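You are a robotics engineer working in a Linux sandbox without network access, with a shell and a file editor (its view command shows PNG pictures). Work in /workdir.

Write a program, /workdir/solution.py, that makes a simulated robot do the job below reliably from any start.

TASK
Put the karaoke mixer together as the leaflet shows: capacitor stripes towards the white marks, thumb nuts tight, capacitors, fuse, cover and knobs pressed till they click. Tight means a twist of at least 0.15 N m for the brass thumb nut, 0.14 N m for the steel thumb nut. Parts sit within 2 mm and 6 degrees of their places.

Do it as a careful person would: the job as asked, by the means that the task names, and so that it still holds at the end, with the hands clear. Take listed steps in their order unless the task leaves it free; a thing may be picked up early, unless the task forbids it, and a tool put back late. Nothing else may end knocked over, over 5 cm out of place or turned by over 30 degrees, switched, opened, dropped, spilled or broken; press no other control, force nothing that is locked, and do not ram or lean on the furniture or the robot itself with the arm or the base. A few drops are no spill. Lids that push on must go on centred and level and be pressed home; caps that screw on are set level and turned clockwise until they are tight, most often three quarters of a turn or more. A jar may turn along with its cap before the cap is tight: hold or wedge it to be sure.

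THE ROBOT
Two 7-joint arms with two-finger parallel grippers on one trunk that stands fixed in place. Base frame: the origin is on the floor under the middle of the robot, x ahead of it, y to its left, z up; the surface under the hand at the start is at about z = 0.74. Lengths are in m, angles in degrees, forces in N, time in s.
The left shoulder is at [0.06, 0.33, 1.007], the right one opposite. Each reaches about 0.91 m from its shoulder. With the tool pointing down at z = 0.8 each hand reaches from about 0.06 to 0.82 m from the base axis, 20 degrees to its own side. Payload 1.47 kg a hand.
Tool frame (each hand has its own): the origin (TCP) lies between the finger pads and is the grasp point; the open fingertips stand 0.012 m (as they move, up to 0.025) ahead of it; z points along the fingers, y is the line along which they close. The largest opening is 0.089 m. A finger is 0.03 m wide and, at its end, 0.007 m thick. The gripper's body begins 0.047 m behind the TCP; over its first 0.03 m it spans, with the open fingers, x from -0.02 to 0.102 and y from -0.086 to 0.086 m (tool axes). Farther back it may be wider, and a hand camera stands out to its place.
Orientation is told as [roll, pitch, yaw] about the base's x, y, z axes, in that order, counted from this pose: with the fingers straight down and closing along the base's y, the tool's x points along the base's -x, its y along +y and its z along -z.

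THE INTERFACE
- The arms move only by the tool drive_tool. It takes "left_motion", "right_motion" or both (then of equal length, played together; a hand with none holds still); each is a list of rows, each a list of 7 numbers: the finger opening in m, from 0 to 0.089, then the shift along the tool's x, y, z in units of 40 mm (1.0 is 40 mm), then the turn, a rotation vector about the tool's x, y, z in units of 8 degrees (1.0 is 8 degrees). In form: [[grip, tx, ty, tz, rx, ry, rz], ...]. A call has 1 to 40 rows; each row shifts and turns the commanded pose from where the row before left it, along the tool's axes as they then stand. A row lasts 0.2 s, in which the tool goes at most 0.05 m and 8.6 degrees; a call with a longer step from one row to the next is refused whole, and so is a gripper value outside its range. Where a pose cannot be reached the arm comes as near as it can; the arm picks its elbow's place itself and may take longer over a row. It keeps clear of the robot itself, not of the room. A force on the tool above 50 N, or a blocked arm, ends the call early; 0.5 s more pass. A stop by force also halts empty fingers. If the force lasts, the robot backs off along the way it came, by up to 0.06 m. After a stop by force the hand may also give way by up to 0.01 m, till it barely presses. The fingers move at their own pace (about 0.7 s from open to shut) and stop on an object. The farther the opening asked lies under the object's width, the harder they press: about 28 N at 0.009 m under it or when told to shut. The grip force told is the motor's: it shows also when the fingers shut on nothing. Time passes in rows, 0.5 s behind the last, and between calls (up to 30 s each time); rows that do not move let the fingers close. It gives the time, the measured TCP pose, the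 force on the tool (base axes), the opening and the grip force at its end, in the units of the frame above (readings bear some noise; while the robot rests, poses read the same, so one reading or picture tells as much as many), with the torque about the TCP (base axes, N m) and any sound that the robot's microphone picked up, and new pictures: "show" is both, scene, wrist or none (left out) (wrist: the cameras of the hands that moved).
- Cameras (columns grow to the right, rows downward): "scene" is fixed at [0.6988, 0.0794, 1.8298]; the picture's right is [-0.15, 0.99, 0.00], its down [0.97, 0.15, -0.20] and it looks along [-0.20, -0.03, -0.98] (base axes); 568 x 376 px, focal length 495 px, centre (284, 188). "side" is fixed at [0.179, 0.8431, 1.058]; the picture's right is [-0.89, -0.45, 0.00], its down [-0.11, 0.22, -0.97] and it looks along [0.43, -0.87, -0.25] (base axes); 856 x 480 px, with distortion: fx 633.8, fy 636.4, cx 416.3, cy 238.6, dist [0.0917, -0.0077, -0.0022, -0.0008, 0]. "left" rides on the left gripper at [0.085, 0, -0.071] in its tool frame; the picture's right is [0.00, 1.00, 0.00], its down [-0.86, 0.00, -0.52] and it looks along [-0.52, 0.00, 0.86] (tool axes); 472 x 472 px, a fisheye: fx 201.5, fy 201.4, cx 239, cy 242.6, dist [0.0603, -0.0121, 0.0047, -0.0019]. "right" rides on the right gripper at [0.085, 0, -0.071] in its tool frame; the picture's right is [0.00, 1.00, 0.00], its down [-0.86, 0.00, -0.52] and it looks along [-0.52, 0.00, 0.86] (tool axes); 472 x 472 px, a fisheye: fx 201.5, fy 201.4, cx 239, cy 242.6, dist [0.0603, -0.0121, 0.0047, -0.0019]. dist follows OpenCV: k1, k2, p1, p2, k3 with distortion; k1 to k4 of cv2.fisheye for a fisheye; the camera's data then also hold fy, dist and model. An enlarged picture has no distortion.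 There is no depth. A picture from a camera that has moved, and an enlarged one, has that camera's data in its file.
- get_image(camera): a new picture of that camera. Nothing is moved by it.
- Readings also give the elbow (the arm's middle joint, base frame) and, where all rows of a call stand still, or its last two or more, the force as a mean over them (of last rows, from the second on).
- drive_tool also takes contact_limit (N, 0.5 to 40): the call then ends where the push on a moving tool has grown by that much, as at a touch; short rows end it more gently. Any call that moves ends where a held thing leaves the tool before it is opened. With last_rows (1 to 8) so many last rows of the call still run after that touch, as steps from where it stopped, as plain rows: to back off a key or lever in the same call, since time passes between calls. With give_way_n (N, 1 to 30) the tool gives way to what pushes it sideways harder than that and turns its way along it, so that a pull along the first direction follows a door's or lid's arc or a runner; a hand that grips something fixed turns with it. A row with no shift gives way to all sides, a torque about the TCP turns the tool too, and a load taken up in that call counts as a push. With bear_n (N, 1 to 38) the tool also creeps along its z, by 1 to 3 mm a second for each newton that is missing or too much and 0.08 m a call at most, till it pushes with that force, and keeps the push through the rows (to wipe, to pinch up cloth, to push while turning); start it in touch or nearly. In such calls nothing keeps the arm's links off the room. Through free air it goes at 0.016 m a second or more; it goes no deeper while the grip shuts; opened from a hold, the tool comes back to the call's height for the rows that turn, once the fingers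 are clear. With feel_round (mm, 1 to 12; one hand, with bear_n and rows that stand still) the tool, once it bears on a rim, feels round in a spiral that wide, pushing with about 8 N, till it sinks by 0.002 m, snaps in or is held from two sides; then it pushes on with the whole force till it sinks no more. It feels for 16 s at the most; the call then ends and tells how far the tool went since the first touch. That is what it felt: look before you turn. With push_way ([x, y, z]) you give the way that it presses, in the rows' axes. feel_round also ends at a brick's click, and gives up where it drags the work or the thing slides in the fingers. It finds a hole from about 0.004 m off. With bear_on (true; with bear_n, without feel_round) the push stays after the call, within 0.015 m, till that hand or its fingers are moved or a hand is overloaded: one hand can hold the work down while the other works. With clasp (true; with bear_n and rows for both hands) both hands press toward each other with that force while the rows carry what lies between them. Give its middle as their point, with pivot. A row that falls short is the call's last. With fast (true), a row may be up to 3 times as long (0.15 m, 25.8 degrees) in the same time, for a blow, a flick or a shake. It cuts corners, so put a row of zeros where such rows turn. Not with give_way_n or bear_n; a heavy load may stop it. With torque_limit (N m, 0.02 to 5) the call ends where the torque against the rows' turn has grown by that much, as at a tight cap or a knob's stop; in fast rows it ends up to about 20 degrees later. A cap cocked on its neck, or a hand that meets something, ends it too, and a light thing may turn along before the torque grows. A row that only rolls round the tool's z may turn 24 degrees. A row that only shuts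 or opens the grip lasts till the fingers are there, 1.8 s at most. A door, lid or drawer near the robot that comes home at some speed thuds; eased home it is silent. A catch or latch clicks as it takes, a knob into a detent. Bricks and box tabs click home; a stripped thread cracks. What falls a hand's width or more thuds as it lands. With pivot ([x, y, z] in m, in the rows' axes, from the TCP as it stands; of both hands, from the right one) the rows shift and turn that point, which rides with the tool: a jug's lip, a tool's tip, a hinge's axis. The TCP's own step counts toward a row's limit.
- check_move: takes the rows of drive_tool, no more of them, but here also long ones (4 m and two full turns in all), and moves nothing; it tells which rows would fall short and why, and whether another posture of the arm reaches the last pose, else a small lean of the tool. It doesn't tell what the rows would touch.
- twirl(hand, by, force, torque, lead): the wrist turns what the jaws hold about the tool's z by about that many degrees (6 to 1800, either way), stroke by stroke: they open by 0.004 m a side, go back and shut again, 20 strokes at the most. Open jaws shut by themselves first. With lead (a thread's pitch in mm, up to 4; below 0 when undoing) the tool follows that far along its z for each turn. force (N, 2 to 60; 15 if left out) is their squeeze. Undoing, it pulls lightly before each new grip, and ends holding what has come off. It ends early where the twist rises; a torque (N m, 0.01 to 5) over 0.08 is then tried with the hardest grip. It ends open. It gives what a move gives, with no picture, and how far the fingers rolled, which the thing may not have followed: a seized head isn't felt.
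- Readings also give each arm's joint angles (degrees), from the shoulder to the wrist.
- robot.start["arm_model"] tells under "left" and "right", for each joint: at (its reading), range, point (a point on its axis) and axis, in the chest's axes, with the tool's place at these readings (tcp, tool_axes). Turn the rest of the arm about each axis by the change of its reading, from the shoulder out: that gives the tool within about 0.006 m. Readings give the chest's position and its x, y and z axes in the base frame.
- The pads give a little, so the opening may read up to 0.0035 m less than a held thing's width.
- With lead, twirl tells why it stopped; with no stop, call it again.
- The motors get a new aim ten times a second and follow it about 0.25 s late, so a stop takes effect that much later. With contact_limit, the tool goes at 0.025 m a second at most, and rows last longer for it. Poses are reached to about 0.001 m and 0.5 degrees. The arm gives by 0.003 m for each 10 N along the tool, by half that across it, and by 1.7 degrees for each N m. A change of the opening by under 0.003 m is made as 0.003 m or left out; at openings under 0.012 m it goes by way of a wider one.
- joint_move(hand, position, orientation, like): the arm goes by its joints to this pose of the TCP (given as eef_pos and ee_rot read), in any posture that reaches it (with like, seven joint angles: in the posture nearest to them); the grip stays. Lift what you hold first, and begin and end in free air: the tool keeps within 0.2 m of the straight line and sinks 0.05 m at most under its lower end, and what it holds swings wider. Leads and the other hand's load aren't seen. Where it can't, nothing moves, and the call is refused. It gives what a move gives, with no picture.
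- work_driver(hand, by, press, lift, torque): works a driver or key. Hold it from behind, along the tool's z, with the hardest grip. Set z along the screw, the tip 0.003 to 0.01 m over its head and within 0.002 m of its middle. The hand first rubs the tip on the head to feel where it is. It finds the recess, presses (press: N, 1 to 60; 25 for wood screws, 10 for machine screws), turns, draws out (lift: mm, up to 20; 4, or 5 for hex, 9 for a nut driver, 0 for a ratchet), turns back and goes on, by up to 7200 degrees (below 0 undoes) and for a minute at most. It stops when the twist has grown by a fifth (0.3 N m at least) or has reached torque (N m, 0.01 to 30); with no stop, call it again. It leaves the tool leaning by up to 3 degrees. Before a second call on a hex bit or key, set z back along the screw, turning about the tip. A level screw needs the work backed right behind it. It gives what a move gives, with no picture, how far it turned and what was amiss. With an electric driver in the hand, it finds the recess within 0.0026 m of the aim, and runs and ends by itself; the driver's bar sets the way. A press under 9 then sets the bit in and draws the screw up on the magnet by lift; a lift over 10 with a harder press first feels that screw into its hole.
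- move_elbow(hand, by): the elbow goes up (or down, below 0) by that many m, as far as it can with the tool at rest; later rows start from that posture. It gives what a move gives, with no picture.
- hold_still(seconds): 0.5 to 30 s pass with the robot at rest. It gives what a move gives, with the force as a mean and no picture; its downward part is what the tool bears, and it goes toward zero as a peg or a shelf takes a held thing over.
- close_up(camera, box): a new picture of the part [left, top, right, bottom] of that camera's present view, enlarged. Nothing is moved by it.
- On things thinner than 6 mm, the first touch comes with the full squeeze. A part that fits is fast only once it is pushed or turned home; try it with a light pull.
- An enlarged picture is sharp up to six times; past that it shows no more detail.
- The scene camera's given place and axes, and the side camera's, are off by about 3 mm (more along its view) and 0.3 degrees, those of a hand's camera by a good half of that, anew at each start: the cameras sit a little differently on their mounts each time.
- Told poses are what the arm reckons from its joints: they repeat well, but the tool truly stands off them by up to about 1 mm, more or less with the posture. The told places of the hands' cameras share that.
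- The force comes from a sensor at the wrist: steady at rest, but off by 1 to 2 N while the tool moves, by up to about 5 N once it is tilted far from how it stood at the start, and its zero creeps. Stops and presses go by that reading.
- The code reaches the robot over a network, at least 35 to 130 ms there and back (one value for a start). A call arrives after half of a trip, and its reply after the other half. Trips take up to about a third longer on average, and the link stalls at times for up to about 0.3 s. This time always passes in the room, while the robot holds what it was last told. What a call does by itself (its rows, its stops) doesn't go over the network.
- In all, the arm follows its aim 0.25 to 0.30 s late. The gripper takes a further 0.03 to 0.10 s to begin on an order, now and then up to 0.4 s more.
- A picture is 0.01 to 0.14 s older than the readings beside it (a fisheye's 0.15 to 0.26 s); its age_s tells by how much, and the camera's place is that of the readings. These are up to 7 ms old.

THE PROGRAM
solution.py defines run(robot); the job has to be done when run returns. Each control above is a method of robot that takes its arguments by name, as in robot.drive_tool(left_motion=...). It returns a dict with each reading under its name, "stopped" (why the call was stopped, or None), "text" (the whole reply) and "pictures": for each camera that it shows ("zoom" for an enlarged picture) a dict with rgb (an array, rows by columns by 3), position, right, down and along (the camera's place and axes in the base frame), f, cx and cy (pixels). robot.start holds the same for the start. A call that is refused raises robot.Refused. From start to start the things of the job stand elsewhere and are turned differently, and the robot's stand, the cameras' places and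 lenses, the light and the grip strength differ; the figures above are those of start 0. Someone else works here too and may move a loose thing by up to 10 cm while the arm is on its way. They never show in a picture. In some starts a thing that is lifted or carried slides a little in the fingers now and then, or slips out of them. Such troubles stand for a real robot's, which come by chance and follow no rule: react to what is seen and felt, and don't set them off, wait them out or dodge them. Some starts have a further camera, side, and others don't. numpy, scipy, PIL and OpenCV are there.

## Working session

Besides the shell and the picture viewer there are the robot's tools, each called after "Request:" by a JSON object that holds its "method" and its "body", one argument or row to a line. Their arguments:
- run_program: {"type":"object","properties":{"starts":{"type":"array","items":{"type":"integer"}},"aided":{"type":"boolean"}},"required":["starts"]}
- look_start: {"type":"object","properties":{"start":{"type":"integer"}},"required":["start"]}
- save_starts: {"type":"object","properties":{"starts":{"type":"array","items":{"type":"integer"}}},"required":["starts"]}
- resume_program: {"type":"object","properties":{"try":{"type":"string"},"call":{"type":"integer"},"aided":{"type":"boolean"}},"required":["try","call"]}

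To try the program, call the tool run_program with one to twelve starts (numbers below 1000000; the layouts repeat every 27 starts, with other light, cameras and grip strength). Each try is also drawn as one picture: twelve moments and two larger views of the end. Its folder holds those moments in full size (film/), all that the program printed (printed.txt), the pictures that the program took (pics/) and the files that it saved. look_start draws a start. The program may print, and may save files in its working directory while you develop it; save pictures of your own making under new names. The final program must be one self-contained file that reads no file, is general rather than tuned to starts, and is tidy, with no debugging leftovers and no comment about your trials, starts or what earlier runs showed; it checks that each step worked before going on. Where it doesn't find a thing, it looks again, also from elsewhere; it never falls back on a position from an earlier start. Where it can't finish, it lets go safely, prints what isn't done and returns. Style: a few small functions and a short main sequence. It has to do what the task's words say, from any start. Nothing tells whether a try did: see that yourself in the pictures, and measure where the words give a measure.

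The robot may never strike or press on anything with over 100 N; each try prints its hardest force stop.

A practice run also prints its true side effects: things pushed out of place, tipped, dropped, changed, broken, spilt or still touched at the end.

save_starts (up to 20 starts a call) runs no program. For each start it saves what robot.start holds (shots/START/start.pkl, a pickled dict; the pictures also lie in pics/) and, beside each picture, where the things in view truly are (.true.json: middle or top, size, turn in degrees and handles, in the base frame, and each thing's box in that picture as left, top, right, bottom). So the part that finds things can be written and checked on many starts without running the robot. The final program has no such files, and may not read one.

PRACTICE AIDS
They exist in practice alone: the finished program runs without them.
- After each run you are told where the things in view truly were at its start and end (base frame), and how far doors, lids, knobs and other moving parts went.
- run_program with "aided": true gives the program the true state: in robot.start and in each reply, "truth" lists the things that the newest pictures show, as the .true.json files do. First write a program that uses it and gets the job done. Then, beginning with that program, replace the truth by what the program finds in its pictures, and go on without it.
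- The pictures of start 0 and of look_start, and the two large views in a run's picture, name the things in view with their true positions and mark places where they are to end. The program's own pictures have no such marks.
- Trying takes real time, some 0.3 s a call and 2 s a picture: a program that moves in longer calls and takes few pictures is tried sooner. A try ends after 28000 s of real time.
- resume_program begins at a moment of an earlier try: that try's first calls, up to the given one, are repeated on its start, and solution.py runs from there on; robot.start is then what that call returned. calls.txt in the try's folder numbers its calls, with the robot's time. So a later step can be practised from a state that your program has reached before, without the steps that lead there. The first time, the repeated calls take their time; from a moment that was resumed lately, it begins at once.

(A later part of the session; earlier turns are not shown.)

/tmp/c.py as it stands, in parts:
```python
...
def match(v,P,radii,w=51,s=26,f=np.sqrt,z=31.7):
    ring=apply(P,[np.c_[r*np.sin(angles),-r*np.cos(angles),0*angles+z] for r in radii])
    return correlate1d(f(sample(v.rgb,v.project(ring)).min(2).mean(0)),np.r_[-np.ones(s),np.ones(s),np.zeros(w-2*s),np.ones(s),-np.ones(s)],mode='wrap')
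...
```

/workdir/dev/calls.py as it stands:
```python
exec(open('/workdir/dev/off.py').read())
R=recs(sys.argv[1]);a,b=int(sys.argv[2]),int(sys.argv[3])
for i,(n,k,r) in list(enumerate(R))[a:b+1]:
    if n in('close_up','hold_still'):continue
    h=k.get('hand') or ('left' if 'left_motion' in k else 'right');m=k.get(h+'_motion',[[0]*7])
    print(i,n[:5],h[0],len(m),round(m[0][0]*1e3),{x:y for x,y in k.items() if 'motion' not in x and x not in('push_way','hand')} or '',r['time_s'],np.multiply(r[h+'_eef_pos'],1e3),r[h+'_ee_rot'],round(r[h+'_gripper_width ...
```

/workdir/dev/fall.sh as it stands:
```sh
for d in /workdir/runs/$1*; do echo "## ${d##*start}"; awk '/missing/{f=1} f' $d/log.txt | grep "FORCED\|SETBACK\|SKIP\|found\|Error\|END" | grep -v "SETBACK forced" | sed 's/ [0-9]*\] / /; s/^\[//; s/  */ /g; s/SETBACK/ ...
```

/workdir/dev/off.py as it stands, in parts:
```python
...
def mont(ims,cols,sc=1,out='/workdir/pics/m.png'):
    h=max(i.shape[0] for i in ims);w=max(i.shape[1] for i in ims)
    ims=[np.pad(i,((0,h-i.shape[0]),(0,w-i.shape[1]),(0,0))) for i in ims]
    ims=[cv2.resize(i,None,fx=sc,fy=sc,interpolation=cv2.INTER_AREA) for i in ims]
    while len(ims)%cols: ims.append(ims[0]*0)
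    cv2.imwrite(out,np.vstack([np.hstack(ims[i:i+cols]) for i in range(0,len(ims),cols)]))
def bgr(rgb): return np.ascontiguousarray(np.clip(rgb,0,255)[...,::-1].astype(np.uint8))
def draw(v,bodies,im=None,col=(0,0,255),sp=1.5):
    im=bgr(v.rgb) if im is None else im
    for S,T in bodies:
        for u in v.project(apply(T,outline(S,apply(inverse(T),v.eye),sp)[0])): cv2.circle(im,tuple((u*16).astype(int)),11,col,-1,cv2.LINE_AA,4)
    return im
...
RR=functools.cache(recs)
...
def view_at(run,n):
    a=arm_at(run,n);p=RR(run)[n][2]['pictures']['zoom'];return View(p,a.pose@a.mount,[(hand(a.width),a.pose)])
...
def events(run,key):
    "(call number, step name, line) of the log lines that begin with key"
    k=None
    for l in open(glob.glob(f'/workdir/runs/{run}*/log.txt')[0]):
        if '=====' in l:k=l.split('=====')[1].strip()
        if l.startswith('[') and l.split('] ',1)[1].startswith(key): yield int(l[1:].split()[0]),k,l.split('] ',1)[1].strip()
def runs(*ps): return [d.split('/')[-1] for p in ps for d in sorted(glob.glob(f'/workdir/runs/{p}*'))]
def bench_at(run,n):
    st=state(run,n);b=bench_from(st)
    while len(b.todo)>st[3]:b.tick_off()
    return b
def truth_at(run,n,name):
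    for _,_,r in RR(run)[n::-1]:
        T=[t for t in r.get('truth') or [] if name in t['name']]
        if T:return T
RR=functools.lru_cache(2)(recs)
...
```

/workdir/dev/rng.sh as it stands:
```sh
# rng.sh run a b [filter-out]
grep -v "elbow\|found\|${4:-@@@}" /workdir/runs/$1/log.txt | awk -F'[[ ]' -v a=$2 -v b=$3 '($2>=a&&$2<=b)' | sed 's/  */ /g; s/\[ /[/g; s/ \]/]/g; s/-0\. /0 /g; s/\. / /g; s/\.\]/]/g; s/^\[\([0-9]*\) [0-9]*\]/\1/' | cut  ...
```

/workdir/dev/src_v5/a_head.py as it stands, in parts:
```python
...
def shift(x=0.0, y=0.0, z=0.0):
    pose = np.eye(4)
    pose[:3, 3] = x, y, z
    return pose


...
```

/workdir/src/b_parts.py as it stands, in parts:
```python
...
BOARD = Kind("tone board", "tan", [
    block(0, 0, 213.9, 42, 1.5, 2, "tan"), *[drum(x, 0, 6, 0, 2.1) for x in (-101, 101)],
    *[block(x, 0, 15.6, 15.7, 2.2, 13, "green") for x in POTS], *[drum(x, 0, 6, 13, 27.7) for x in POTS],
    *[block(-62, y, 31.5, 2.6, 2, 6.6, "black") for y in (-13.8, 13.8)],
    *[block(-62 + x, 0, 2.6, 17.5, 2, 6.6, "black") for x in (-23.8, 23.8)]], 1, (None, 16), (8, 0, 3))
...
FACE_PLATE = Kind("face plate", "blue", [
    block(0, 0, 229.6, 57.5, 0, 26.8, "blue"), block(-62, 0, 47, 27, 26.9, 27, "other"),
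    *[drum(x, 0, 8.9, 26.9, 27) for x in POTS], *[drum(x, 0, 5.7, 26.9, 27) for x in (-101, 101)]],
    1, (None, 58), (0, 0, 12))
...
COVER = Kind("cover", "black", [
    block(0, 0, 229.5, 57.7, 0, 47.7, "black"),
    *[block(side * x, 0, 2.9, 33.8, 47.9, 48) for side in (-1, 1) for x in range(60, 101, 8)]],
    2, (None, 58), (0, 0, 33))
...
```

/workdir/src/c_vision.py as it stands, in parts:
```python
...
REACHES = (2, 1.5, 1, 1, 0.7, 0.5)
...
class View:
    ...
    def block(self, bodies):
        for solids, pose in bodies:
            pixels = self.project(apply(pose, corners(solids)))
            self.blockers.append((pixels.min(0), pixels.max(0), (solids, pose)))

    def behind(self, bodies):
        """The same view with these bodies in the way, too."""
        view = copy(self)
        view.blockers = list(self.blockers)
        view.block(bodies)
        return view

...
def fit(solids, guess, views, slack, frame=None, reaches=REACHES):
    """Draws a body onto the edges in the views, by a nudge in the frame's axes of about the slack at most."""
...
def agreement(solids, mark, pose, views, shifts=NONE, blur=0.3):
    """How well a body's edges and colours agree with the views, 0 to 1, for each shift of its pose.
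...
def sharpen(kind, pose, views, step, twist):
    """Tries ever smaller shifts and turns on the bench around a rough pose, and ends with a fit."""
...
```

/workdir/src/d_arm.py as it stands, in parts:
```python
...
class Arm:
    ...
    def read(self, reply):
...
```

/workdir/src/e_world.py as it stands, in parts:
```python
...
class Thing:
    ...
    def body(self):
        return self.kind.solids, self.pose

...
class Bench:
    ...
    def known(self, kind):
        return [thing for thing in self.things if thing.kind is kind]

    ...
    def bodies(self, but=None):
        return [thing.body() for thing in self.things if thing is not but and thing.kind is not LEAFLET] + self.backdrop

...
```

```bash
cd /workdir; sh dev/fall.sh 028
```

```text
## 109
141 FORCED capacitor 
152 found capacitor 0.49 [623 111 749 ] -93 [ -3. -56 -0. ]
241 FORCED fuse 
254 found fuse 0.7 [642 94 742] -111 True
301 FORCED heat sink 
311 found heat sink 0.57 [ 646 -237 757 ] 39 [ -2.9 -56 0. ]
386 FORCED radio module 
397 found radio module 0.69 [555 105 740 ] -90 True
468 found steel thumb nut 0.5 [517 44 779] -184 [-56 3.6 0. ]
468 S the steel thumb nut is not where it was seen
481 found steel thumb nut 0.5 [514 43 797] -179 [-57 -1.1 0. ]
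481 S the steel thumb nut is not where it was seen
495 found steel thumb nut 0.48 [357 99 740 ] 0 True
495 S the steel thumb nut is not where it was seen
509 found steel thumb nut 0.48 [468 179 797] -89 [ 1.4 -57 0. ]
509 S the steel thumb nut is not where it was seen
523 found steel thumb nut 0.48 [536 141 797] 47 [38 41 0. ]
523 S the steel thumb nut is not where it was seen
535 found steel thumb nut 0.51 [555 104 749] -267 [-2.6 56 -0. ]
535 S the steel thumb nut is not where it was seen
578 S it does not get tight
592 found steel thumb nut 0.49 [531 57 797] 31 [49 29 0. ]
592 S the steel thumb nut is not where it was seen
604 found steel thumb nut 0.47 [688 99 752 ] 0 [-0. 0. 57]
604 S the steel thumb nut is not where it was seen
604 SKIP steel thumb nut
662 FORCED silver knob 
674 found silver knob 0.55 [595 34 750] -255 [-14 54 4.3]
744 FORCED black knob 
757 found black knob 0.54 [600 -59 790] -33 [ 47 -30 -0. ]
770 found black knob 0.56 [518 -39 748] -79 [ 10 -56 -0. ]
770 S the black knob is not where it was seen
806 END 2
## 112
51 S the transformer left the fingers
61 found transformer 0.78 [845 203 740 ] 0 True
172 S it does not get tight
195 S the brass thumb nut left the fingers
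204 found brass thumb nut 0.76 [627 96 740 ] 0 True
245 FORCED capacitor 
256 found capacitor 0.55 [518 39 749 ] -91 [ -0.6 -57 -0. ]
327 FORCED fuse 
339 found fuse 0.79 [520 50 742] 84 True
364 S the left hand did not get to its place
441 S no fuse is to be seen
441 SKIP fuse
453 FORCED heat sink 
463 found heat sink 0.63 [ 500 -132 753 ] -65 [ 23 -51 -0. ]
523 S it does not go into its seat
556 S it does not go into its seat
599 FORCED radio module 
611 found radio module 0.75 [515 84 740 ] -75 True
744 FORCED silver knob 
756 found silver knob 0.69 [524 61 740 ] 0 True
818 FORCED black knob 
830 found black knob 0.81 [524 1.3 740 ] 0 True
859 END 2
## 115
128 FORCED capacitor 
139 found capacitor 0.55 [ 571 -121 775] -11 [ 9.3 6.3 55]
152 found capacitor 0.53 [626 -26 740 ] 25 True
152 S the capacitor is not where it was seen
177 S it does not click
191 S it has slid in the fingers
212 S the left hand did not get to its place
232 S it has slid in the fingers
256 S the right hand did not get to its place
274 S the left hand did not get to its place
292 S the right hand did not get to its place
292 SKIP capacitor
335 FORCED fuse 
348 found fuse 0.67 [651 -25 742] -151 True
396 FORCED heat sink 
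408 found heat sink 0.55 [624 14 756] -161 [ -1.4 -57 -0. ]
433 S it has slid in the fingers
450 S the heat sink is not where it was seen
477 found heat sink 0.5 [ 376 -134 740 ] 84 True
477 found steel thumb nut 0.53 [414 -26 740 ] 0 True
490 found heat sink 0.45 [473 -66 780] -26 [56 5. -0. ]
490 S the heat sink is not where it was seen
503 found heat sink 0.42 [ 630 -158 770 ] 89 [-0. 0. 57]
503 S the heat sink is not where it was seen
515 found heat sink 0.54 [ 590 -290 817] -141 [-25 -50 -4.7]
515 S the heat sink is not where it was seen
527 found heat sink 0.46 [ 641 -378 787 ] 73 [-0.4 57 -0. ]
527 S the heat sink is not where it was seen
533 S the fingers met something on the way down
539 S the fingers met something on the way down
539 SKIP heat sink
579 FORCED radio module 
668 S no radio module is to be seen
668 SKIP radio module
678 found face plate 0.85 [718 216 740 ] 16 True
678 S the face plate is not where it was seen
776 FORCED silver knob 
786 found silver knob 0.78 [702 -9.1 740 ] 0 True
798 S its place stays unclear
860 FORCED black knob 
873 found black knob 0.5 [635 11 748] -92 [ -2.2 -57 0. ]
915 END 2
## 120
154 S it does not get tight
228 S the fingers did not close on it
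236 found capacitor 0.61 [ 713 -460 740 ] -106 True
236 S the capacitor is not where it was seen
248 FORCED capacitor 
261 found capacitor 0.52 [523 -20 740 ] -72 True
286 S it does not click
297 S the right hand did not get to its place
315 S the right hand did not get to its place
332 S the right hand did not get to its place
352 S the right hand did not get to its place
369 S the right hand did not get to its place
369 SKIP capacitor
422 FORCED fuse 
434 found fuse 0.8 [527 -21 742] -119 True
470 FORCED heat sink 
482 found heat sink 0.56 [558 0.9 753 ] -127 [-34 -45 0. ]
567 FORCED radio module 
578 found radio module 0.74 [625 77 740 ] -270 True
704 FORCED silver knob 
716 found silver knob 0.47 [521 57 756 ] -180 [ -0. -0. -57]
801 FORCED black knob 
814 found black knob 0.55 [601 -81 788 ] 0 [-0. -0. 57]
821 S the fingers did not close on it
836 found black knob 0.6 [ 534 -226 778] 4 [-11 -4. 55]
836 S the black knob is not where it was seen
848 found black knob 0.45 [ 524 -229 754] -266 [-4.4 56 -0. ]
848 S the black knob is not where it was seen
864 found black knob 0.46 [ 519 -221 752 ] 0 [-0. -0. 57]
864 S the black knob is not where it was seen
876 found black knob 0.43 [ 590 -171 788 ] 0 [-0. -0. 57]
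876 S the black knob is not where it was seen
882 S the fingers did not close on it
890 S the fingers did not close on it
896 S the fingers did not close on it
896 SKIP black knob
900 END 2
```

```bash
cd /workdir && sh dev/rng.sh 028_start112 340 366 | cut -c1-230 | grep -v "elbow"; python3 dev/calls.py 028_start112 358 364 j | cut -c1-150; sh dev/rng.sh 028_start112 492 585 | cut -c1-110 | grep "=====\|plan\|in hand\|at grip\|mixer\|SUNK\|SETB\|lowered"; echo; sh dev/rng.sh 028_start115 408 452 | cut -c1-130 | grep -v elbow
```

```text
342 inspect fuse 0.91 [0.1 0.2 -0] -0.4
342 plan left 29.0 direct yaw 83 -89 lean [-55.6 6.3] 28
344 at pick [-0.6 0.2 0.4]
345 gripped 18.7 19
347 at grip 0 [-0.1 0 0] [0 0 0] 0.81 18.7
352 in hand 0 [0.1 0 0] [0 0 0] 0.52 18.7
352 mixer 0.41 [-0.4 -0.7 -0] 0.1
354 lowered [0.3 0.6 7.8]
354 before [661.1 -120.2 790] [0.0, -0.1, 0.9]
355 > drive_tool heard: snap
355 bore 26 {} [660.8 -120.1 781] [-4.9, 3.9, 26.7]
356 eased [661.1 -120.7 781.8] [1.9, -1.2, 4.0]
356 SUNK 1 [0.3 0.1 -0.4]
363 mixer 0.46 [0.1 0.1 -0] -0.0
363 CHECK fuse 0 [0 0.2 6.9] [-0.1 0 -0.2] 0.51
364 > drive_tool left hand out of reach, approached as far as the arm can: row 10 (row 10: the arm is stretched; short by 0.001
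364 SETBACK the left hand did not get to its place
364 ===== fuse 
358 drive l 5 27  1066.4 [ 659.3 -119.3  824.6] [0.0, -33.7, -89.4] 26.7 0.2 [ 37  56 -12  64  51  52  92]
359 drive l 2 27  1067.5 [ 661.7 -120.2  828.5] [0.6, -34.2, -89.7] 26.7 0.0 [ 37  55 -12  64  51  52  92]
360 drive l 2 66  1068.5 [ 661.4 -120.6  838.4] [0.6, -34.2, -89.7] 66.0 0.2 [ 37  55 -12  64  51  52  93]
364 drive l 14 66  1072.5 [ 659.3 -118.7  844.7] [8.4, -7.5, -137.1] 66.0 0.1 [ 37  74 -17  21  26  78  73]
495 mixer 0.52 [-0.1 -0.3 -0] -0.1
495 ===== tone board 
495 plan left 4.9 direct yaw -62 90 lean [7.1 3.8] 25
500 plan left 3.9 direct yaw -62 90 lean [7.1 3.7] 25
506 at grip 0 [0.2 -0.1 0.2] [-0.1 0.3 0.3] 0.71 16.0
512 in hand 0 [0.7 0 1.9] [0.3 -1.4 -0.3] 0.54 16.0
512 mixer 0.48 [-0.4 0.3 -0] 0.4
514 lowered [-0.3 -0.3 2.6]
517 lowered [0.4 -0.2 2.6]
520 lowered [0 0 2.5]
523 lowered [0.1 0 2]
523 SUNK 0 [-7.2 1.4 2]
523 SETBACK it does not go into its seat
527 lowered [0.6 0.3 11.7]
529 ===== tone board 
529 plan left 10.9 direct yaw 180 91 lean [0 -8] 25
533 plan left 10.8 direct yaw -180 91 lean [0 -8] 25
539 at grip 0 [0 0 0.2] [-0.3 -0.1 0.1] 0.7 16.0
545 in hand 0 [0.1 -0.1 2.8] [0.5 -1.7 -0.1] 0.54 16.0
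545 mixer 0.48 [-6.2 0.8 -0] -1.0
547 lowered [0.9 -0.2 2.5]
550 lowered [0.1 -0.4 2.5]
553 lowered [0.1 -0.4 2.6]
556 lowered [0 0 2.3]
556 SUNK 0 [-8.7 0.9 2.3]
556 SETBACK it does not go into its seat
559 lowered [0.6 -0.3 11.8]
561 ===== tone board 
561 plan left 18.0 direct yaw 180 90 lean [0 -8] 25
565 plan left 18.0 direct yaw -180 90 lean [0 -8] 25
571 at grip 0 [-0.3 -0.1 0.1] [0.4 0 -0] 0.71 16.0
577 in hand 0 [0 0 0] [0.1 -0.1 0] 0.73 16.0
577 mixer 0.49 [-7.8 1.6 -0] -1.6
579 lowered [0.7 -0.1 0.1]
579 SUNK 0 [0.7 -0.1 0.1]

408 ===== heat sink 
408 plan right 29.0 (array([415., -35., 740]), 1) yaw -91 -150 lean [48 -1.1] 31
412 inspect heat sink 0.81 [-1 1.3 0] 1.5
412 plan right 28.2 (array([415., -35., 740]), 1) yaw -90 -150 lean [48 0.1] 31
414 at pick [-0.3 0.9 0.6]
415 gripped 26.1 26
418 lowered [0 1 21.7]
420 plan right 1.0 direct yaw -150 -174 lean [0 0] 35
423 inspect heat sink 0.54 [-2.6 -1.8 -0] 1.2
423 plan right 0.2 direct yaw -149 -174 lean [0 0] 35
425 at pick [-0.4 -0.1 0.1]
426 gripped 26.1 26
428 at grip 0 [-0.2 0 -0] [0 0 -0] 0.44 26.1
433 in hand 0 [6.7 0 -0] [0 0 -0] 0.46 26.1
433 SETBACK it has slid in the fingers
436 lowered [0.3 0.7 10.2]
438 > drive_tool heard: thud
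438 ===== heat sink 
438 plan right 2.3 direct yaw -59 -84 lean [0 0] 43
439 > drive_tool heard: thud
441 inspect heat sink 0.31 [-2.6 5.8 -0] -4.5
450 SETBACK the heat sink is not where it was seen
450 ===== heat sink 
```

```bash
cd /workdir && sh dev/rng.sh 028_start120 261 300 | cut -c1-110 | grep "inspect\|SUNK\|top press\|SETB\|lowered"; sh dev/rng.sh 028_start115 152 178 | cut -c1-110 | grep "inspect\|SUNK\|top press\|SETB"; python3 - <<'E'
exec(open('/workdir/dev/off.py').read())
for r,n,k in(('120',261,'capac'),('115',152,'capac'),('115',591,'radio'),('109',460,'steel'),('109',467,'steel'),('109',591,'steel')):
    print(r,n,[(np.multiply(t['centre'],1e3).round().tolist(),t['tilt']) for t in truth_at('028_start'+r,n,k)])
S=defaultdict(list)
for r in runs('022','023','024','025'):
    for n,k,l in events(r,'inspect'):
        m=re.match(r'inspect (.*?) (\d\.\d+)',l);S[m[1]].append(float(m[2]))
for k,v in S.items():print(k,len(v),sorted(v)[:9],np.median(v))
E
sh dev/rng.sh 028_start109 445 470 | cut -c1-130 | grep -v elbow; sh dev/rng.sh 028_start109 523 604 | cut -c1-130 | grep "inspect\|plan\|SUNK"
```

```text
265 inspect capacitor 0.6 [-1.5 0.4 -0] 15.0
277 lowered [0 0.1 0.4]
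277 SUNK 0 [0 0.1 0.4]
283 lowered [0.4 0.1 0.8]
285 top press 0 0.7000365215013744
286 SETBACK it does not click
289 inspect capacitor 0.76 [0.5 -0.5 -0] 0.0
297 SETBACK the right hand did not get to its place
152 SETBACK the capacitor is not where it was seen
155 inspect capacitor 0.67 [-0.6 0 -0] 4.0
168 SUNK 0 [0.1 0.3 0.1]
176 top press 0 0.5999894118244811
177 SETBACK it does not click
120 261 [([535.0, -311.0, 756.0], 0), ([522.0, -20.0, 756.0], 180)]
115 152 [([478.0, -311.0, 756.0], 0), ([627.0, -26.0, 756.0], 180)]
115 591 [([521.0, 34.0, 762.0], 90)]
109 460 [([554.0, 110.0, 749.0], 90), ([695.0, 98.0, 745.0], 0)]
109 467 [([554.0, 110.0, 749.0], 90), ([695.0, 98.0, 745.0], 0)]
109 591 [([610.0, 17.0, 780.0], 180), ([695.0, 98.0, 745.0], 0)]
transformer 38 [0.26, 0.26, 0.57, 0.57, 0.58, 0.58, 0.6, 0.6, 0.63] 0.7
clamp disc 26 [0.78, 0.79, 0.79, 0.82, 0.84, 0.85, 0.85, 0.85, 0.85] 0.86
brass thumb nut 31 [0.13, 0.67, 0.72, 0.72, 0.73, 0.73, 0.74, 0.74, 0.74] 0.78
capacitor 63 [0.26, 0.33, 0.69, 0.71, 0.72, 0.73, 0.73, 0.74, 0.74] 0.79
fuse 36 [0.28, 0.8, 0.8, 0.81, 0.83, 0.87, 0.88, 0.88, 0.88] 0.9
heat sink 21 [0.74, 0.75, 0.76, 0.76, 0.77, 0.78, 0.78, 0.82, 0.82] 0.83
tone board 23 [0.09, 0.11, 0.75, 0.75, 0.76, 0.76, 0.76, 0.76, 0.77] 0.78
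radio module 23 [0.51, 0.6, 0.61, 0.73, 0.74, 0.75, 0.75, 0.76, 0.77] 0.89
face plate 26 [0.72, 0.76, 0.79, 0.81, 0.81, 0.81, 0.81, 0.82, 0.83] 0.85
steel thumb nut 51 [0.27, 0.43, 0.5, 0.7, 0.7, 0.71, 0.71, 0.73, 0.73] 0.77
silver knob 20 [0.73, 0.73, 0.74, 0.74, 0.74, 0.74, 0.74, 0.74, 0.74] 0.745
black knob 56 [0.75, 0.76, 0.77, 0.77, 0.77, 0.77, 0.77, 0.78, 0.78] 0.8
cover 22 [0.46, 0.5, 0.53, 0.56, 0.58, 0.59, 0.59, 0.59, 0.6] 0.61
chassis 8 [0.52, 0.53, 0.62, 0.64, 0.64, 0.64, 0.64, 0.65] 0.64
446 inspect steel thumb nut 0.47 [0 0.2 0] 0.0
446 plan left 50.0 (array([555 , 105 , 749.6]), 0) yaw 90 90 lean [-60 -0] 29
448 at pick [-2.6 0 0.7]
449 gripped 18.7 20
453 lowered [-0.5 -0.3 13.5]
455 plan left 9.1 (array([555., 140., 740]), 1) yaw 90 150 lean [-64 0] 29
458 inspect steel thumb nut 0.43 [-1.2 0 -0] 0.9
468 SETBACK the steel thumb nut is not where it was seen
468 ===== steel thumb nut 
468 plan left 6.8 (array([555., 140., 740]), 1) yaw 176 150 lean [-4 -63.9] 29
523 plan left 9.2 (array([555., 140., 740]), 1) yaw 47 150 lean [-47 43.5] 29
526 inspect steel thumb nut 0.26 [-5 -2.4 0] 1.1
535 plan left 9.5 (array([555., 140., 740]), 1) yaw 93 150 lean [-63.9 -2.9] 29
538 inspect steel thumb nut 0.56 [-2 0.7 -0] -0.1
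538 plan left 8.5 (array([555., 140., 740]), 1) yaw 92 150 lean [-63.9 -2.7] 29
546 plan left 1.2 direct yaw 150 91 lean [0 0] 29
549 inspect steel thumb nut 0.65 [-0.6 -0.6 0] 0.0
549 plan left 0.5 direct yaw 150 91 lean [0 0] 29
566 SUNK 0 [-0.2 0.3 -0.1]
580 plan left 45.3 (array([555 , 140 , 749.6]), 0) yaw -179 90 lean [0.7 -64] 29
583 inspect steel thumb nut 0.42 [-1.9 0.6 0] 0.0
592 plan left 39.3 (array([590 , 175 , 749.6]), 0) yaw 121 180 lean [0 0] 20
595 inspect steel thumb nut 0.29 [-3.2 4.3 -0] 0.2
604 plan left 27.5 (array([555., 140., 740]), 1) yaw 105 165 lean [-3.9 -1] 29
```

```bash
cd /workdir; grep -A3 "inspect cover 0\.[0-4]\|inspect cover 0\.5[0-2]* \|inspect radio module 0\.[45]\|inspect steel thumb nut 0\.5\|inspect chassis 0\.[0-4]\|inspect transformer 0\.[34]" runs/02[0-5]*/log.txt | grep -v "plan\|elbow\|^--" | sed 's/runs.//; s/.log.txt.//; s/_start/ /' | cut -c1-110; grep -h "CHECK" runs/02[3-8]*/log.txt | sed 's/^\[[0-9 ]*\] CHECK //' | python3 -c "
import sys,re,collections,numpy as np
S=collections.defaultdict(list)
for l in sys.stdin:
    m=re.match(r'(.*?) 0 \[(.*?)\] \[(.*?)\] (.*)',l);S[m[1]].append((float(m[4]),float(m[2].split()[2])))
for k,v in S.items():print(k,len(v),sorted(x[0] for x in v)[:4],np.median(v,0)[0],sorted((x[1] for x in v),key=abs)[-4:])"
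```

```text
021 144[65 133] inspect chassis 0.29 [ 6.1  2.6 -0. ] -2.2
021 144[70 142] found chassis 0.77 [692.7 -20.5 740. ] -88
021 144[70 142] SETBACK the chassis is not where it was seen
021 144[70 142] missing [] 
021 144[85 166] inspect chassis 0.35 [ 5.9 -2.2 -0. ] -3.9
021 144[90 175] found chassis 0.62 [685.8  -1.1 740. ] -84
021 144[90 175] SETBACK the chassis is not where it was seen
021 144[90 175] missing [] 
021 149[448 1164] inspect steel thumb nut 0.51 [ 0.7 -0.5 -0. ] -0.0
021 149[450 1168] at pick [ 0.5  0.4 -2.2]
021 149[451 1169] gripped 11.2 20
022 181[351 660] inspect steel thumb nut 0.5 [-3.  -2.3  0. ] 0.0
022 181[353 664] at pick [ 0.9  0.7 -1.6]
022 181[354 664] gripped 11.3 20
022 184[561 1397] inspect cover 0.5 [4.7 2.6 0. ] 2.6
022 184[563 1401] at pick [ 0.2 -0.5  0. ]
022 184[564 1402] gripped 58.8 58
025 206[465 1049] inspect cover 0.46 [ 4.3 -3.7  0. ] -1.8
025 206[469 1052] found cover 0.49 [ 659.7 -210.8  740. ] -270
025 206[469 1052] SETBACK the cover is not where it was seen
025 206[469 1052] ===== cover 
025 211[318 662] inspect radio module 0.51 [ 1.4  1.4 -0. ] 0.1
025 211[320 665] at pick [ 0.1  0.1 -0.3]
025 211[321 666] gripped 24.0 24
transformer 22 [0.6, 0.62, 0.62, 0.63] 0.67 [-0.9, -1.0, 1.0, -1.1]
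clamp disc 22 [0.46, 0.52, 0.56, 0.57] 0.63 [-0.8, 0.8, 0.8, 0.9]
brass thumb nut 20 [0.61, 0.68, 0.68, 0.69] 0.71 [0.5, 0.6, 0.7, 0.8]
capacitor 40 [0.69, 0.69, 0.69, 0.69] 0.71 [0.7, 0.7, 0.8, 0.9]
fuse 20 [0.51, 0.56, 0.58, 0.58] 0.59 [-0.4, -0.4, 1.2, 6.9]
heat sink 18 [0.69, 0.73, 0.73, 0.73] 0.77 [1.0, 1.1, 1.1, 1.6]
tone board 17 [0.72, 0.73, 0.73, 0.74] 0.76 [0.5, -0.5, 0.6, -0.7]
radio module 14 [0.58, 0.58, 0.59, 0.61] 0.6799999999999999 [-0.6, -0.6, -0.7, 1.1]
face plate 17 [0.75, 0.76, 0.76, 0.78] 0.8 [0.5, -0.5, 0.5, -0.7]
steel thumb nut 32 [0.35, 0.38, 0.38, 0.43] 0.51 [0.8, 0.8, -1.0, 1.5]
silver knob 16 [0.58, 0.6, 0.6, 0.61] 0.655 [0.3, 0.4, -0.5, -0.7]
black knob 43 [0.6, 0.67, 0.7, 0.71] 0.79 [1.2, 1.2, -1.3, -1.4]
cover 12 [0.72, 0.72, 0.73, 0.73] 0.755 [0.7, 0.7, 0.9, 0.9]
```

```bash
cd /workdir && grep "cover" runs/025_start206/log.txt runs/022_start184/log.txt | cut -c1-130 | sed 's/runs.//; s/.log.txt.//'; python3 - <<'E'
exec(open('/workdir/dev/off.py').read())
ims=[]
for run,n,m in(('025_start206',465,469),('022_start184',561,561)):
    b=bench_at(run,m);c=b.known(COVER)[0];vs=[view_at(run,j) for j in(n-1,n)];s,p=sharpen(COVER,c.pose,[v.behind(b.bodies(c)) for v in vs],3,5);print(s)
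    ims+=[draw(v,[(COVER.solids,p)],bgr(255*(np.clip(v.rgb,0,255)/255)**.7),sp=4) for v in vs]
run='025_start206';b=bench_at(run,469);ims+=[draw(v:=view_at(run,j),[b.known(COVER)[0].body()],sp=6) for j in(468,469)]
mont(ims,3)
E
```

```text
025_start206[42 38] found cover 0.64 [ 659.5 -210.3  740. ] 90
025_start206[461 1045] ===== cover 
025_start206[465 1049] inspect cover 0.46 [ 4.3 -3.7  0. ] -1.8
025_start206[469 1052] found cover 0.49 [ 659.7 -210.8  740. ] -270
025_start206[469 1052] SETBACK the cover is not where it was seen
025_start206[469 1052] ===== cover 
025_start206[473 1056] inspect cover 0.59 [ 0.3 -0.2  0. ] 0.0
025_start206[496 1086] CHECK cover 0 [-0.3  0.2  0.2] [-0.1  0.   0. ] 0.76
022_start184[28 31] found cover 0.62 [ 812.8 -125.5  740. ] 89
022_start184[542 1336] ===== cover 
022_start184[546 1353] inspect cover 0.66 [-0.3 -3.6  0. ] 0.2
022_start184[561 1397] inspect cover 0.5 [4.7 2.6 0. ] 2.6
022_start184[579 1424] ===== cover 
022_start184[583 1427] inspect cover 0.53 [-6.2  2.9  0. ] 0.2
022_start184[607 1460] CHECK cover 0 [-0.5  0.1  0.2] [-0.1 -0.  -0.2] 0.69
0.5387053079255459
0.0
```

View /workdir/pics/m.png

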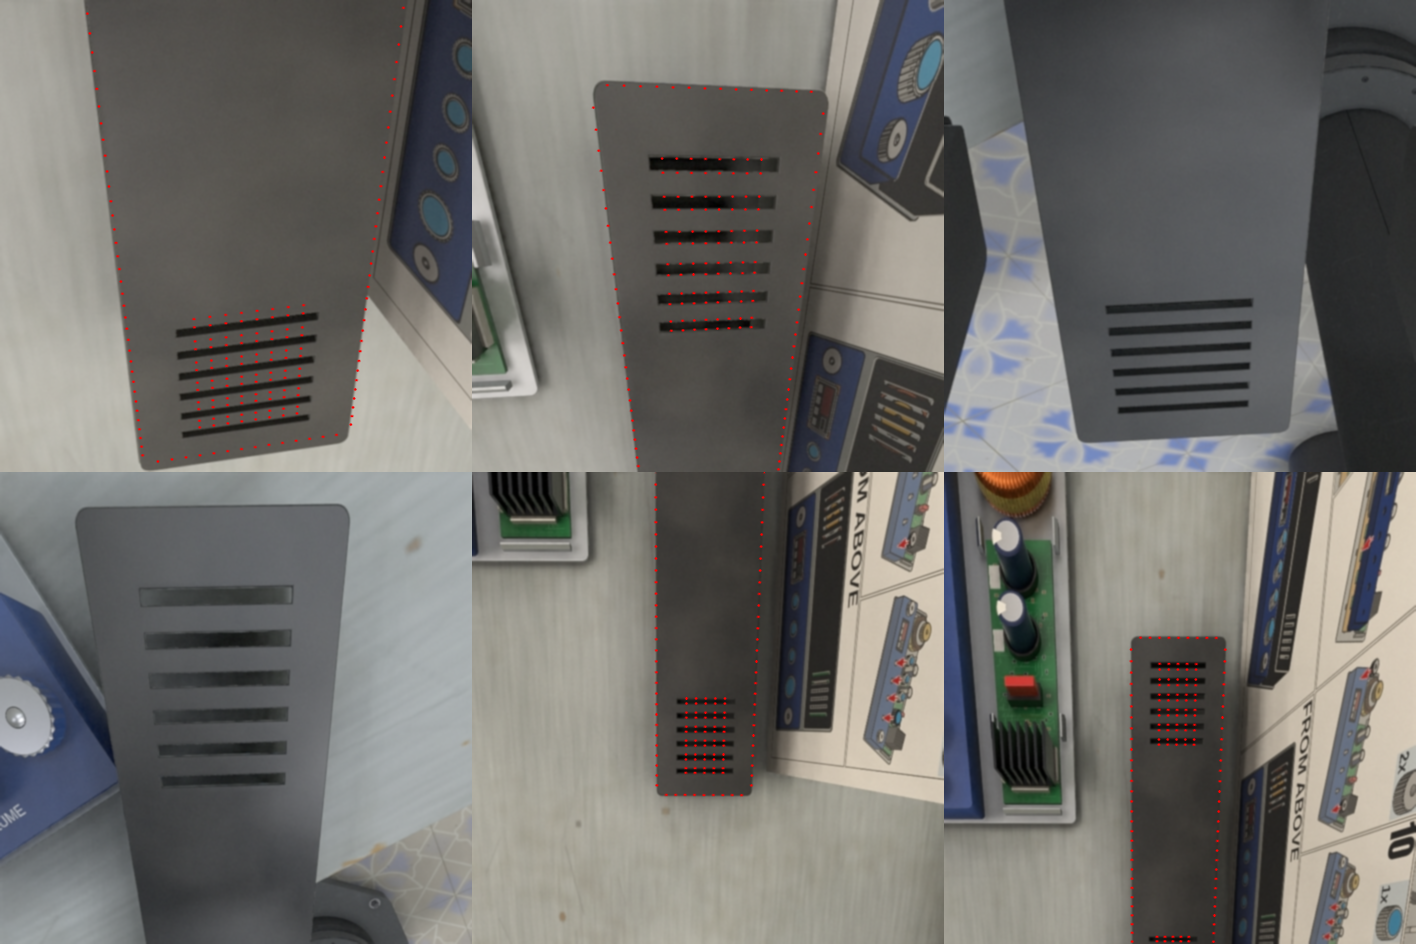

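```bash
cd /workdir && python3 - <<'E'
exec(open('/workdir/dev/off.py').read())
np.set_printoptions(legacy='1.25')
for run in runs('025'):
    for kind in(COVER,):
        E=[n for n,k,l in events(run,'inspect '+kind.name)]
        if not E:continue
        n=E[0];b=bench_at(run,n);c=b.known(kind)[0];vs=[view_at(run,j).behind(b.bodies(c)) for j in(n-1,n)]
        print(run[-3:],[sharpen(kind,shift(z=z)@c.pose,vs,3,5)[0].round(2) for z in(-1,0,1,1.5,2,2.5,3,4)],[l[:48] for m,k,l in events(run,'at grip') if k==kind.name][:1])
T=[t for r in RR(runs('025')[1]) for t in r[2].get('truth') or [] if 'cover' in t['name']];print(T[:1],T[-1:])
E
grep -h -i -o '"name": "[a-z ]*cover[^}]*}' shots/0/pics/*.true.json | head -1 | cut -c1-200
```

```text
193 [0.57, 0.69, 0.68, 0.69, 0.71, 0.58, 0.56, 0.61] ['at grip 0 [ 0.1  1.1 -1. ] [-2.3  0.1 -0. ] 0.61']
198 [0.61, 0.62, 0.8, 0.64, 0.57, 0.59, 0.63, 0.6] ['at grip 0 [ 0.5  3.3 -0.5] [-3.9  0.5  0.1] 0.72']
201 [0.6, 0.65, 0.69, 0.7, 0.77, 0.75, 0.62, 0.6] ['at grip 0 [ 0.3 -1.2 -1.2] [ 1.  -0.  -0.6] 0.62']
202 [0.55, 0.61, 0.67, 0.73, 0.71, 0.57, 0.54, 0.56] ['at grip 0 [ 2.4 -2.7 -1.5] [ 2.6 -0.1  0. ] 0.63']
206 [0.57, 0.46, 0.66, 0.68, 0.69, 0.74, 0.64, 0.61] ['at grip 0 [ 0.4  1.3 -1.4] [-3.   0.4  0.5] 0.59']
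207 [0.59, 0.65, 0.67, 0.75, 0.75, 0.61, 0.58, 0.65] ['at grip 0 [-0.4 -0.6 -1.1] [0.7 0.4 0.4] 0.66 58']
208 [0.54, 0.59, 0.61, 0.64, 0.63, 0.68, 0.67, 0.59] ['at grip 0 [ 0.2  0.4 -1.1] [-1.5  0.1  0.3] 0.56']
211 [0.68, 0.68, 0.73, 0.61, 0.64, 0.62, 0.66, 0.64] ['at grip 0 [ 0.1  0.1 -0.3] [-0.3 -0.6  0.1] 0.68']
215 [0.55, 0.61, 0.68, 0.68, 0.75, 0.7, 0.54, 0.64] ['at grip 0 [ 0.1 -2.3 -0.6] [2.3 0.1 0.2] 0.57 60']
[] []
```

```bash
cd /workdir && cat > /tmp/c1.py <<'E'
exec(open('/workdir/dev/off.py').read())
np.set_printoptions(legacy='1.25',precision=3)
data=[]
for run in runs('025'):
    E=[n for n,k,l in events(run,'inspect cover')]
    if not E:continue
    n=E[0];b=bench_at(run,n);c=b.known(COVER)[0];data.append((c.pose,[view_at(run,j).behind(b.bodies(c)) for j in(n-1,n)]))
def model(h=49.7,L=229.5,W=57.7,w=2.9,l=33.8,x0=60,d=.3):
    return replace(COVER,solids=[block(0,0,L,W,0,h-d,'black'),*[block(s*(x0+8*k),0,w,l,h-.1,h) for s in(-1,1) for k in range(6)]])
def ev(**k):
    K=model(**k);o=[]
    for P,vs in data:
        o.append(max(agreement(K.solids,'black',fit(K.solids,fit(K.solids[:1],P@shift(dx),vs,(3,3,0,0,0,3),reaches=(4,3,2,1)),vs,(3,3,0,0,0,3),reaches=REACHES[2:]),vs)[0] for dx in(-2,2)))
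    return np.array(o)
for h in(48,49,49.5,50,50.5):print(h,ev(h=h).round(2),ev(h=h).mean().round(3),np.round([sharpen(model(h=h),P,vs,3,5)[0] for P,vs in data],2))
for k,vals in dict(L=(228.5,229,230,230.5),W=(57,58.2),w=(2.7,3.1),l=(33.3,34.2),x0=(59.5,60.5)).items():print(k,[(v,ev(**{k:v}).mean().round(3)) for v in vals])
print(ev().mean())
for kind in(FACE_PLATE,BOARD):
  A=[]
  for run in runs('025')[:8]:
    E=[n for n,k,l in events(run,'inspect '+kind.name)]
    if not E:continue
    n=E[0];b=bench_at(run,n);c=b.known(kind)[0];vs=[view_at(run,j).behind(b.bodies(c)) for j in(n-1,n)]
    A.append([sharpen(kind,shift(z=z)@c.pose,vs,3,5)[0] for z in(-1,0,1,2)])
  print(kind.name,np.median(A,0))
E
timeout 570 python3 /tmp/c1.py
```

```text
48 [0.69 0.63 0.66 0.61 0.59 0.65 0.63 0.67 0.63] 0.639 [0.69 0.62 0.65 0.61 0.46 0.65 0.59 0.68 0.61]
49 [0.68 0.8  0.69 0.65 0.62 0.68 0.67 0.74 0.68] 0.689 [0.68 0.8  0.69 0.65 0.66 0.67 0.61 0.73 0.68]
49.5 [0.69 0.65 0.7  0.77 0.66 0.75 0.66 0.64 0.67] 0.687 [0.69 0.65 0.7  0.73 0.68 0.75 0.62 0.6  0.68]
50 [0.71 0.57 0.77 0.71 0.67 0.75 0.63 0.59 0.75] 0.684 [0.71 0.57 0.77 0.71 0.7  0.75 0.6  0.64 0.75]
50.5 [0.59 0.58 0.75 0.56 0.76 0.61 0.71 0.65 0.7 ] 0.657 [0.58 0.59 0.75 0.55 0.74 0.61 0.74 0.61 0.7 ]
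L [(228.5, 0.685), (229, 0.689), (230, 0.685), (230.5, 0.682)]
W [(57, 0.673), (58.2, 0.646)]
w [(2.7, 0.696), (3.1, 0.677)]
l [(33.3, 0.692), (34.2, 0.686)]
x0 [(59.5, 0.659), (60.5, 0.693)]
0.6877768096277731
face plate [0.748 0.849 0.737 0.633]
tone board [0.733 0.785 0.769 0.717]
```

```bash
cd /workdir && f=$(grep -l "does not click" runs/02[0-5]*/log.txt); echo $f; grep -B22 "does not click" $f | cut -c1-110 | grep -v "before\|eased\|elbow"; grep -h "top press" runs/02*/log.txt | cut -c1-40 | tr '\n' ';'
```

```text
runs/022_start179/log.txt
[322 680] inspect capacitor 0.75 [ 2.1 -0.8  0. ] 2.0
[322 680] plan left 0.4 direct yaw 152 90 lean [ 0. -0.] 27
[324 683] at pick [-0.2 -0.1 -0.4]
[325 684] gripped 18.1 18
[327 686] at grip 0 [-2. -0. -0.] [ 0. -0. -1.] 0.56 18.1
[332 691] in hand 0 [ 0.3  0.  -0. ] [-0.  0.  1.] 0.56 18.1
[332 691] mixer 0.3 [1.7 1.6 0. ] 0.1
[334 694] lowered [ 0.2 -0.1  4.5]
[336 699] bore 26 {} [557.9 -75.5 783.5] [-4.7, 6.4, 26.1]
[337 700] SUNK 0 [ -0.8   3.5 -10. ]
[339 704] bore 26 {} [557.5 -74.9 783.2] [-3.3, 8.4, 27.3]
[345 713] lowered [0.7 0.  3.3]
[347 717] bore 34 {} [563.5 -74.3 808.7] [-3.7, 8.2, 36.1]
[348 718] top press 0 2.500017154985244
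[349 720] SETBACK it does not click
[216 469] top press 1 0.3998759651774435;[348 718] top press 0 2.500017154985244;[176 448] top press 0 0.5999894118244811;[285 890] top press 0 0.7000365215013744;
```

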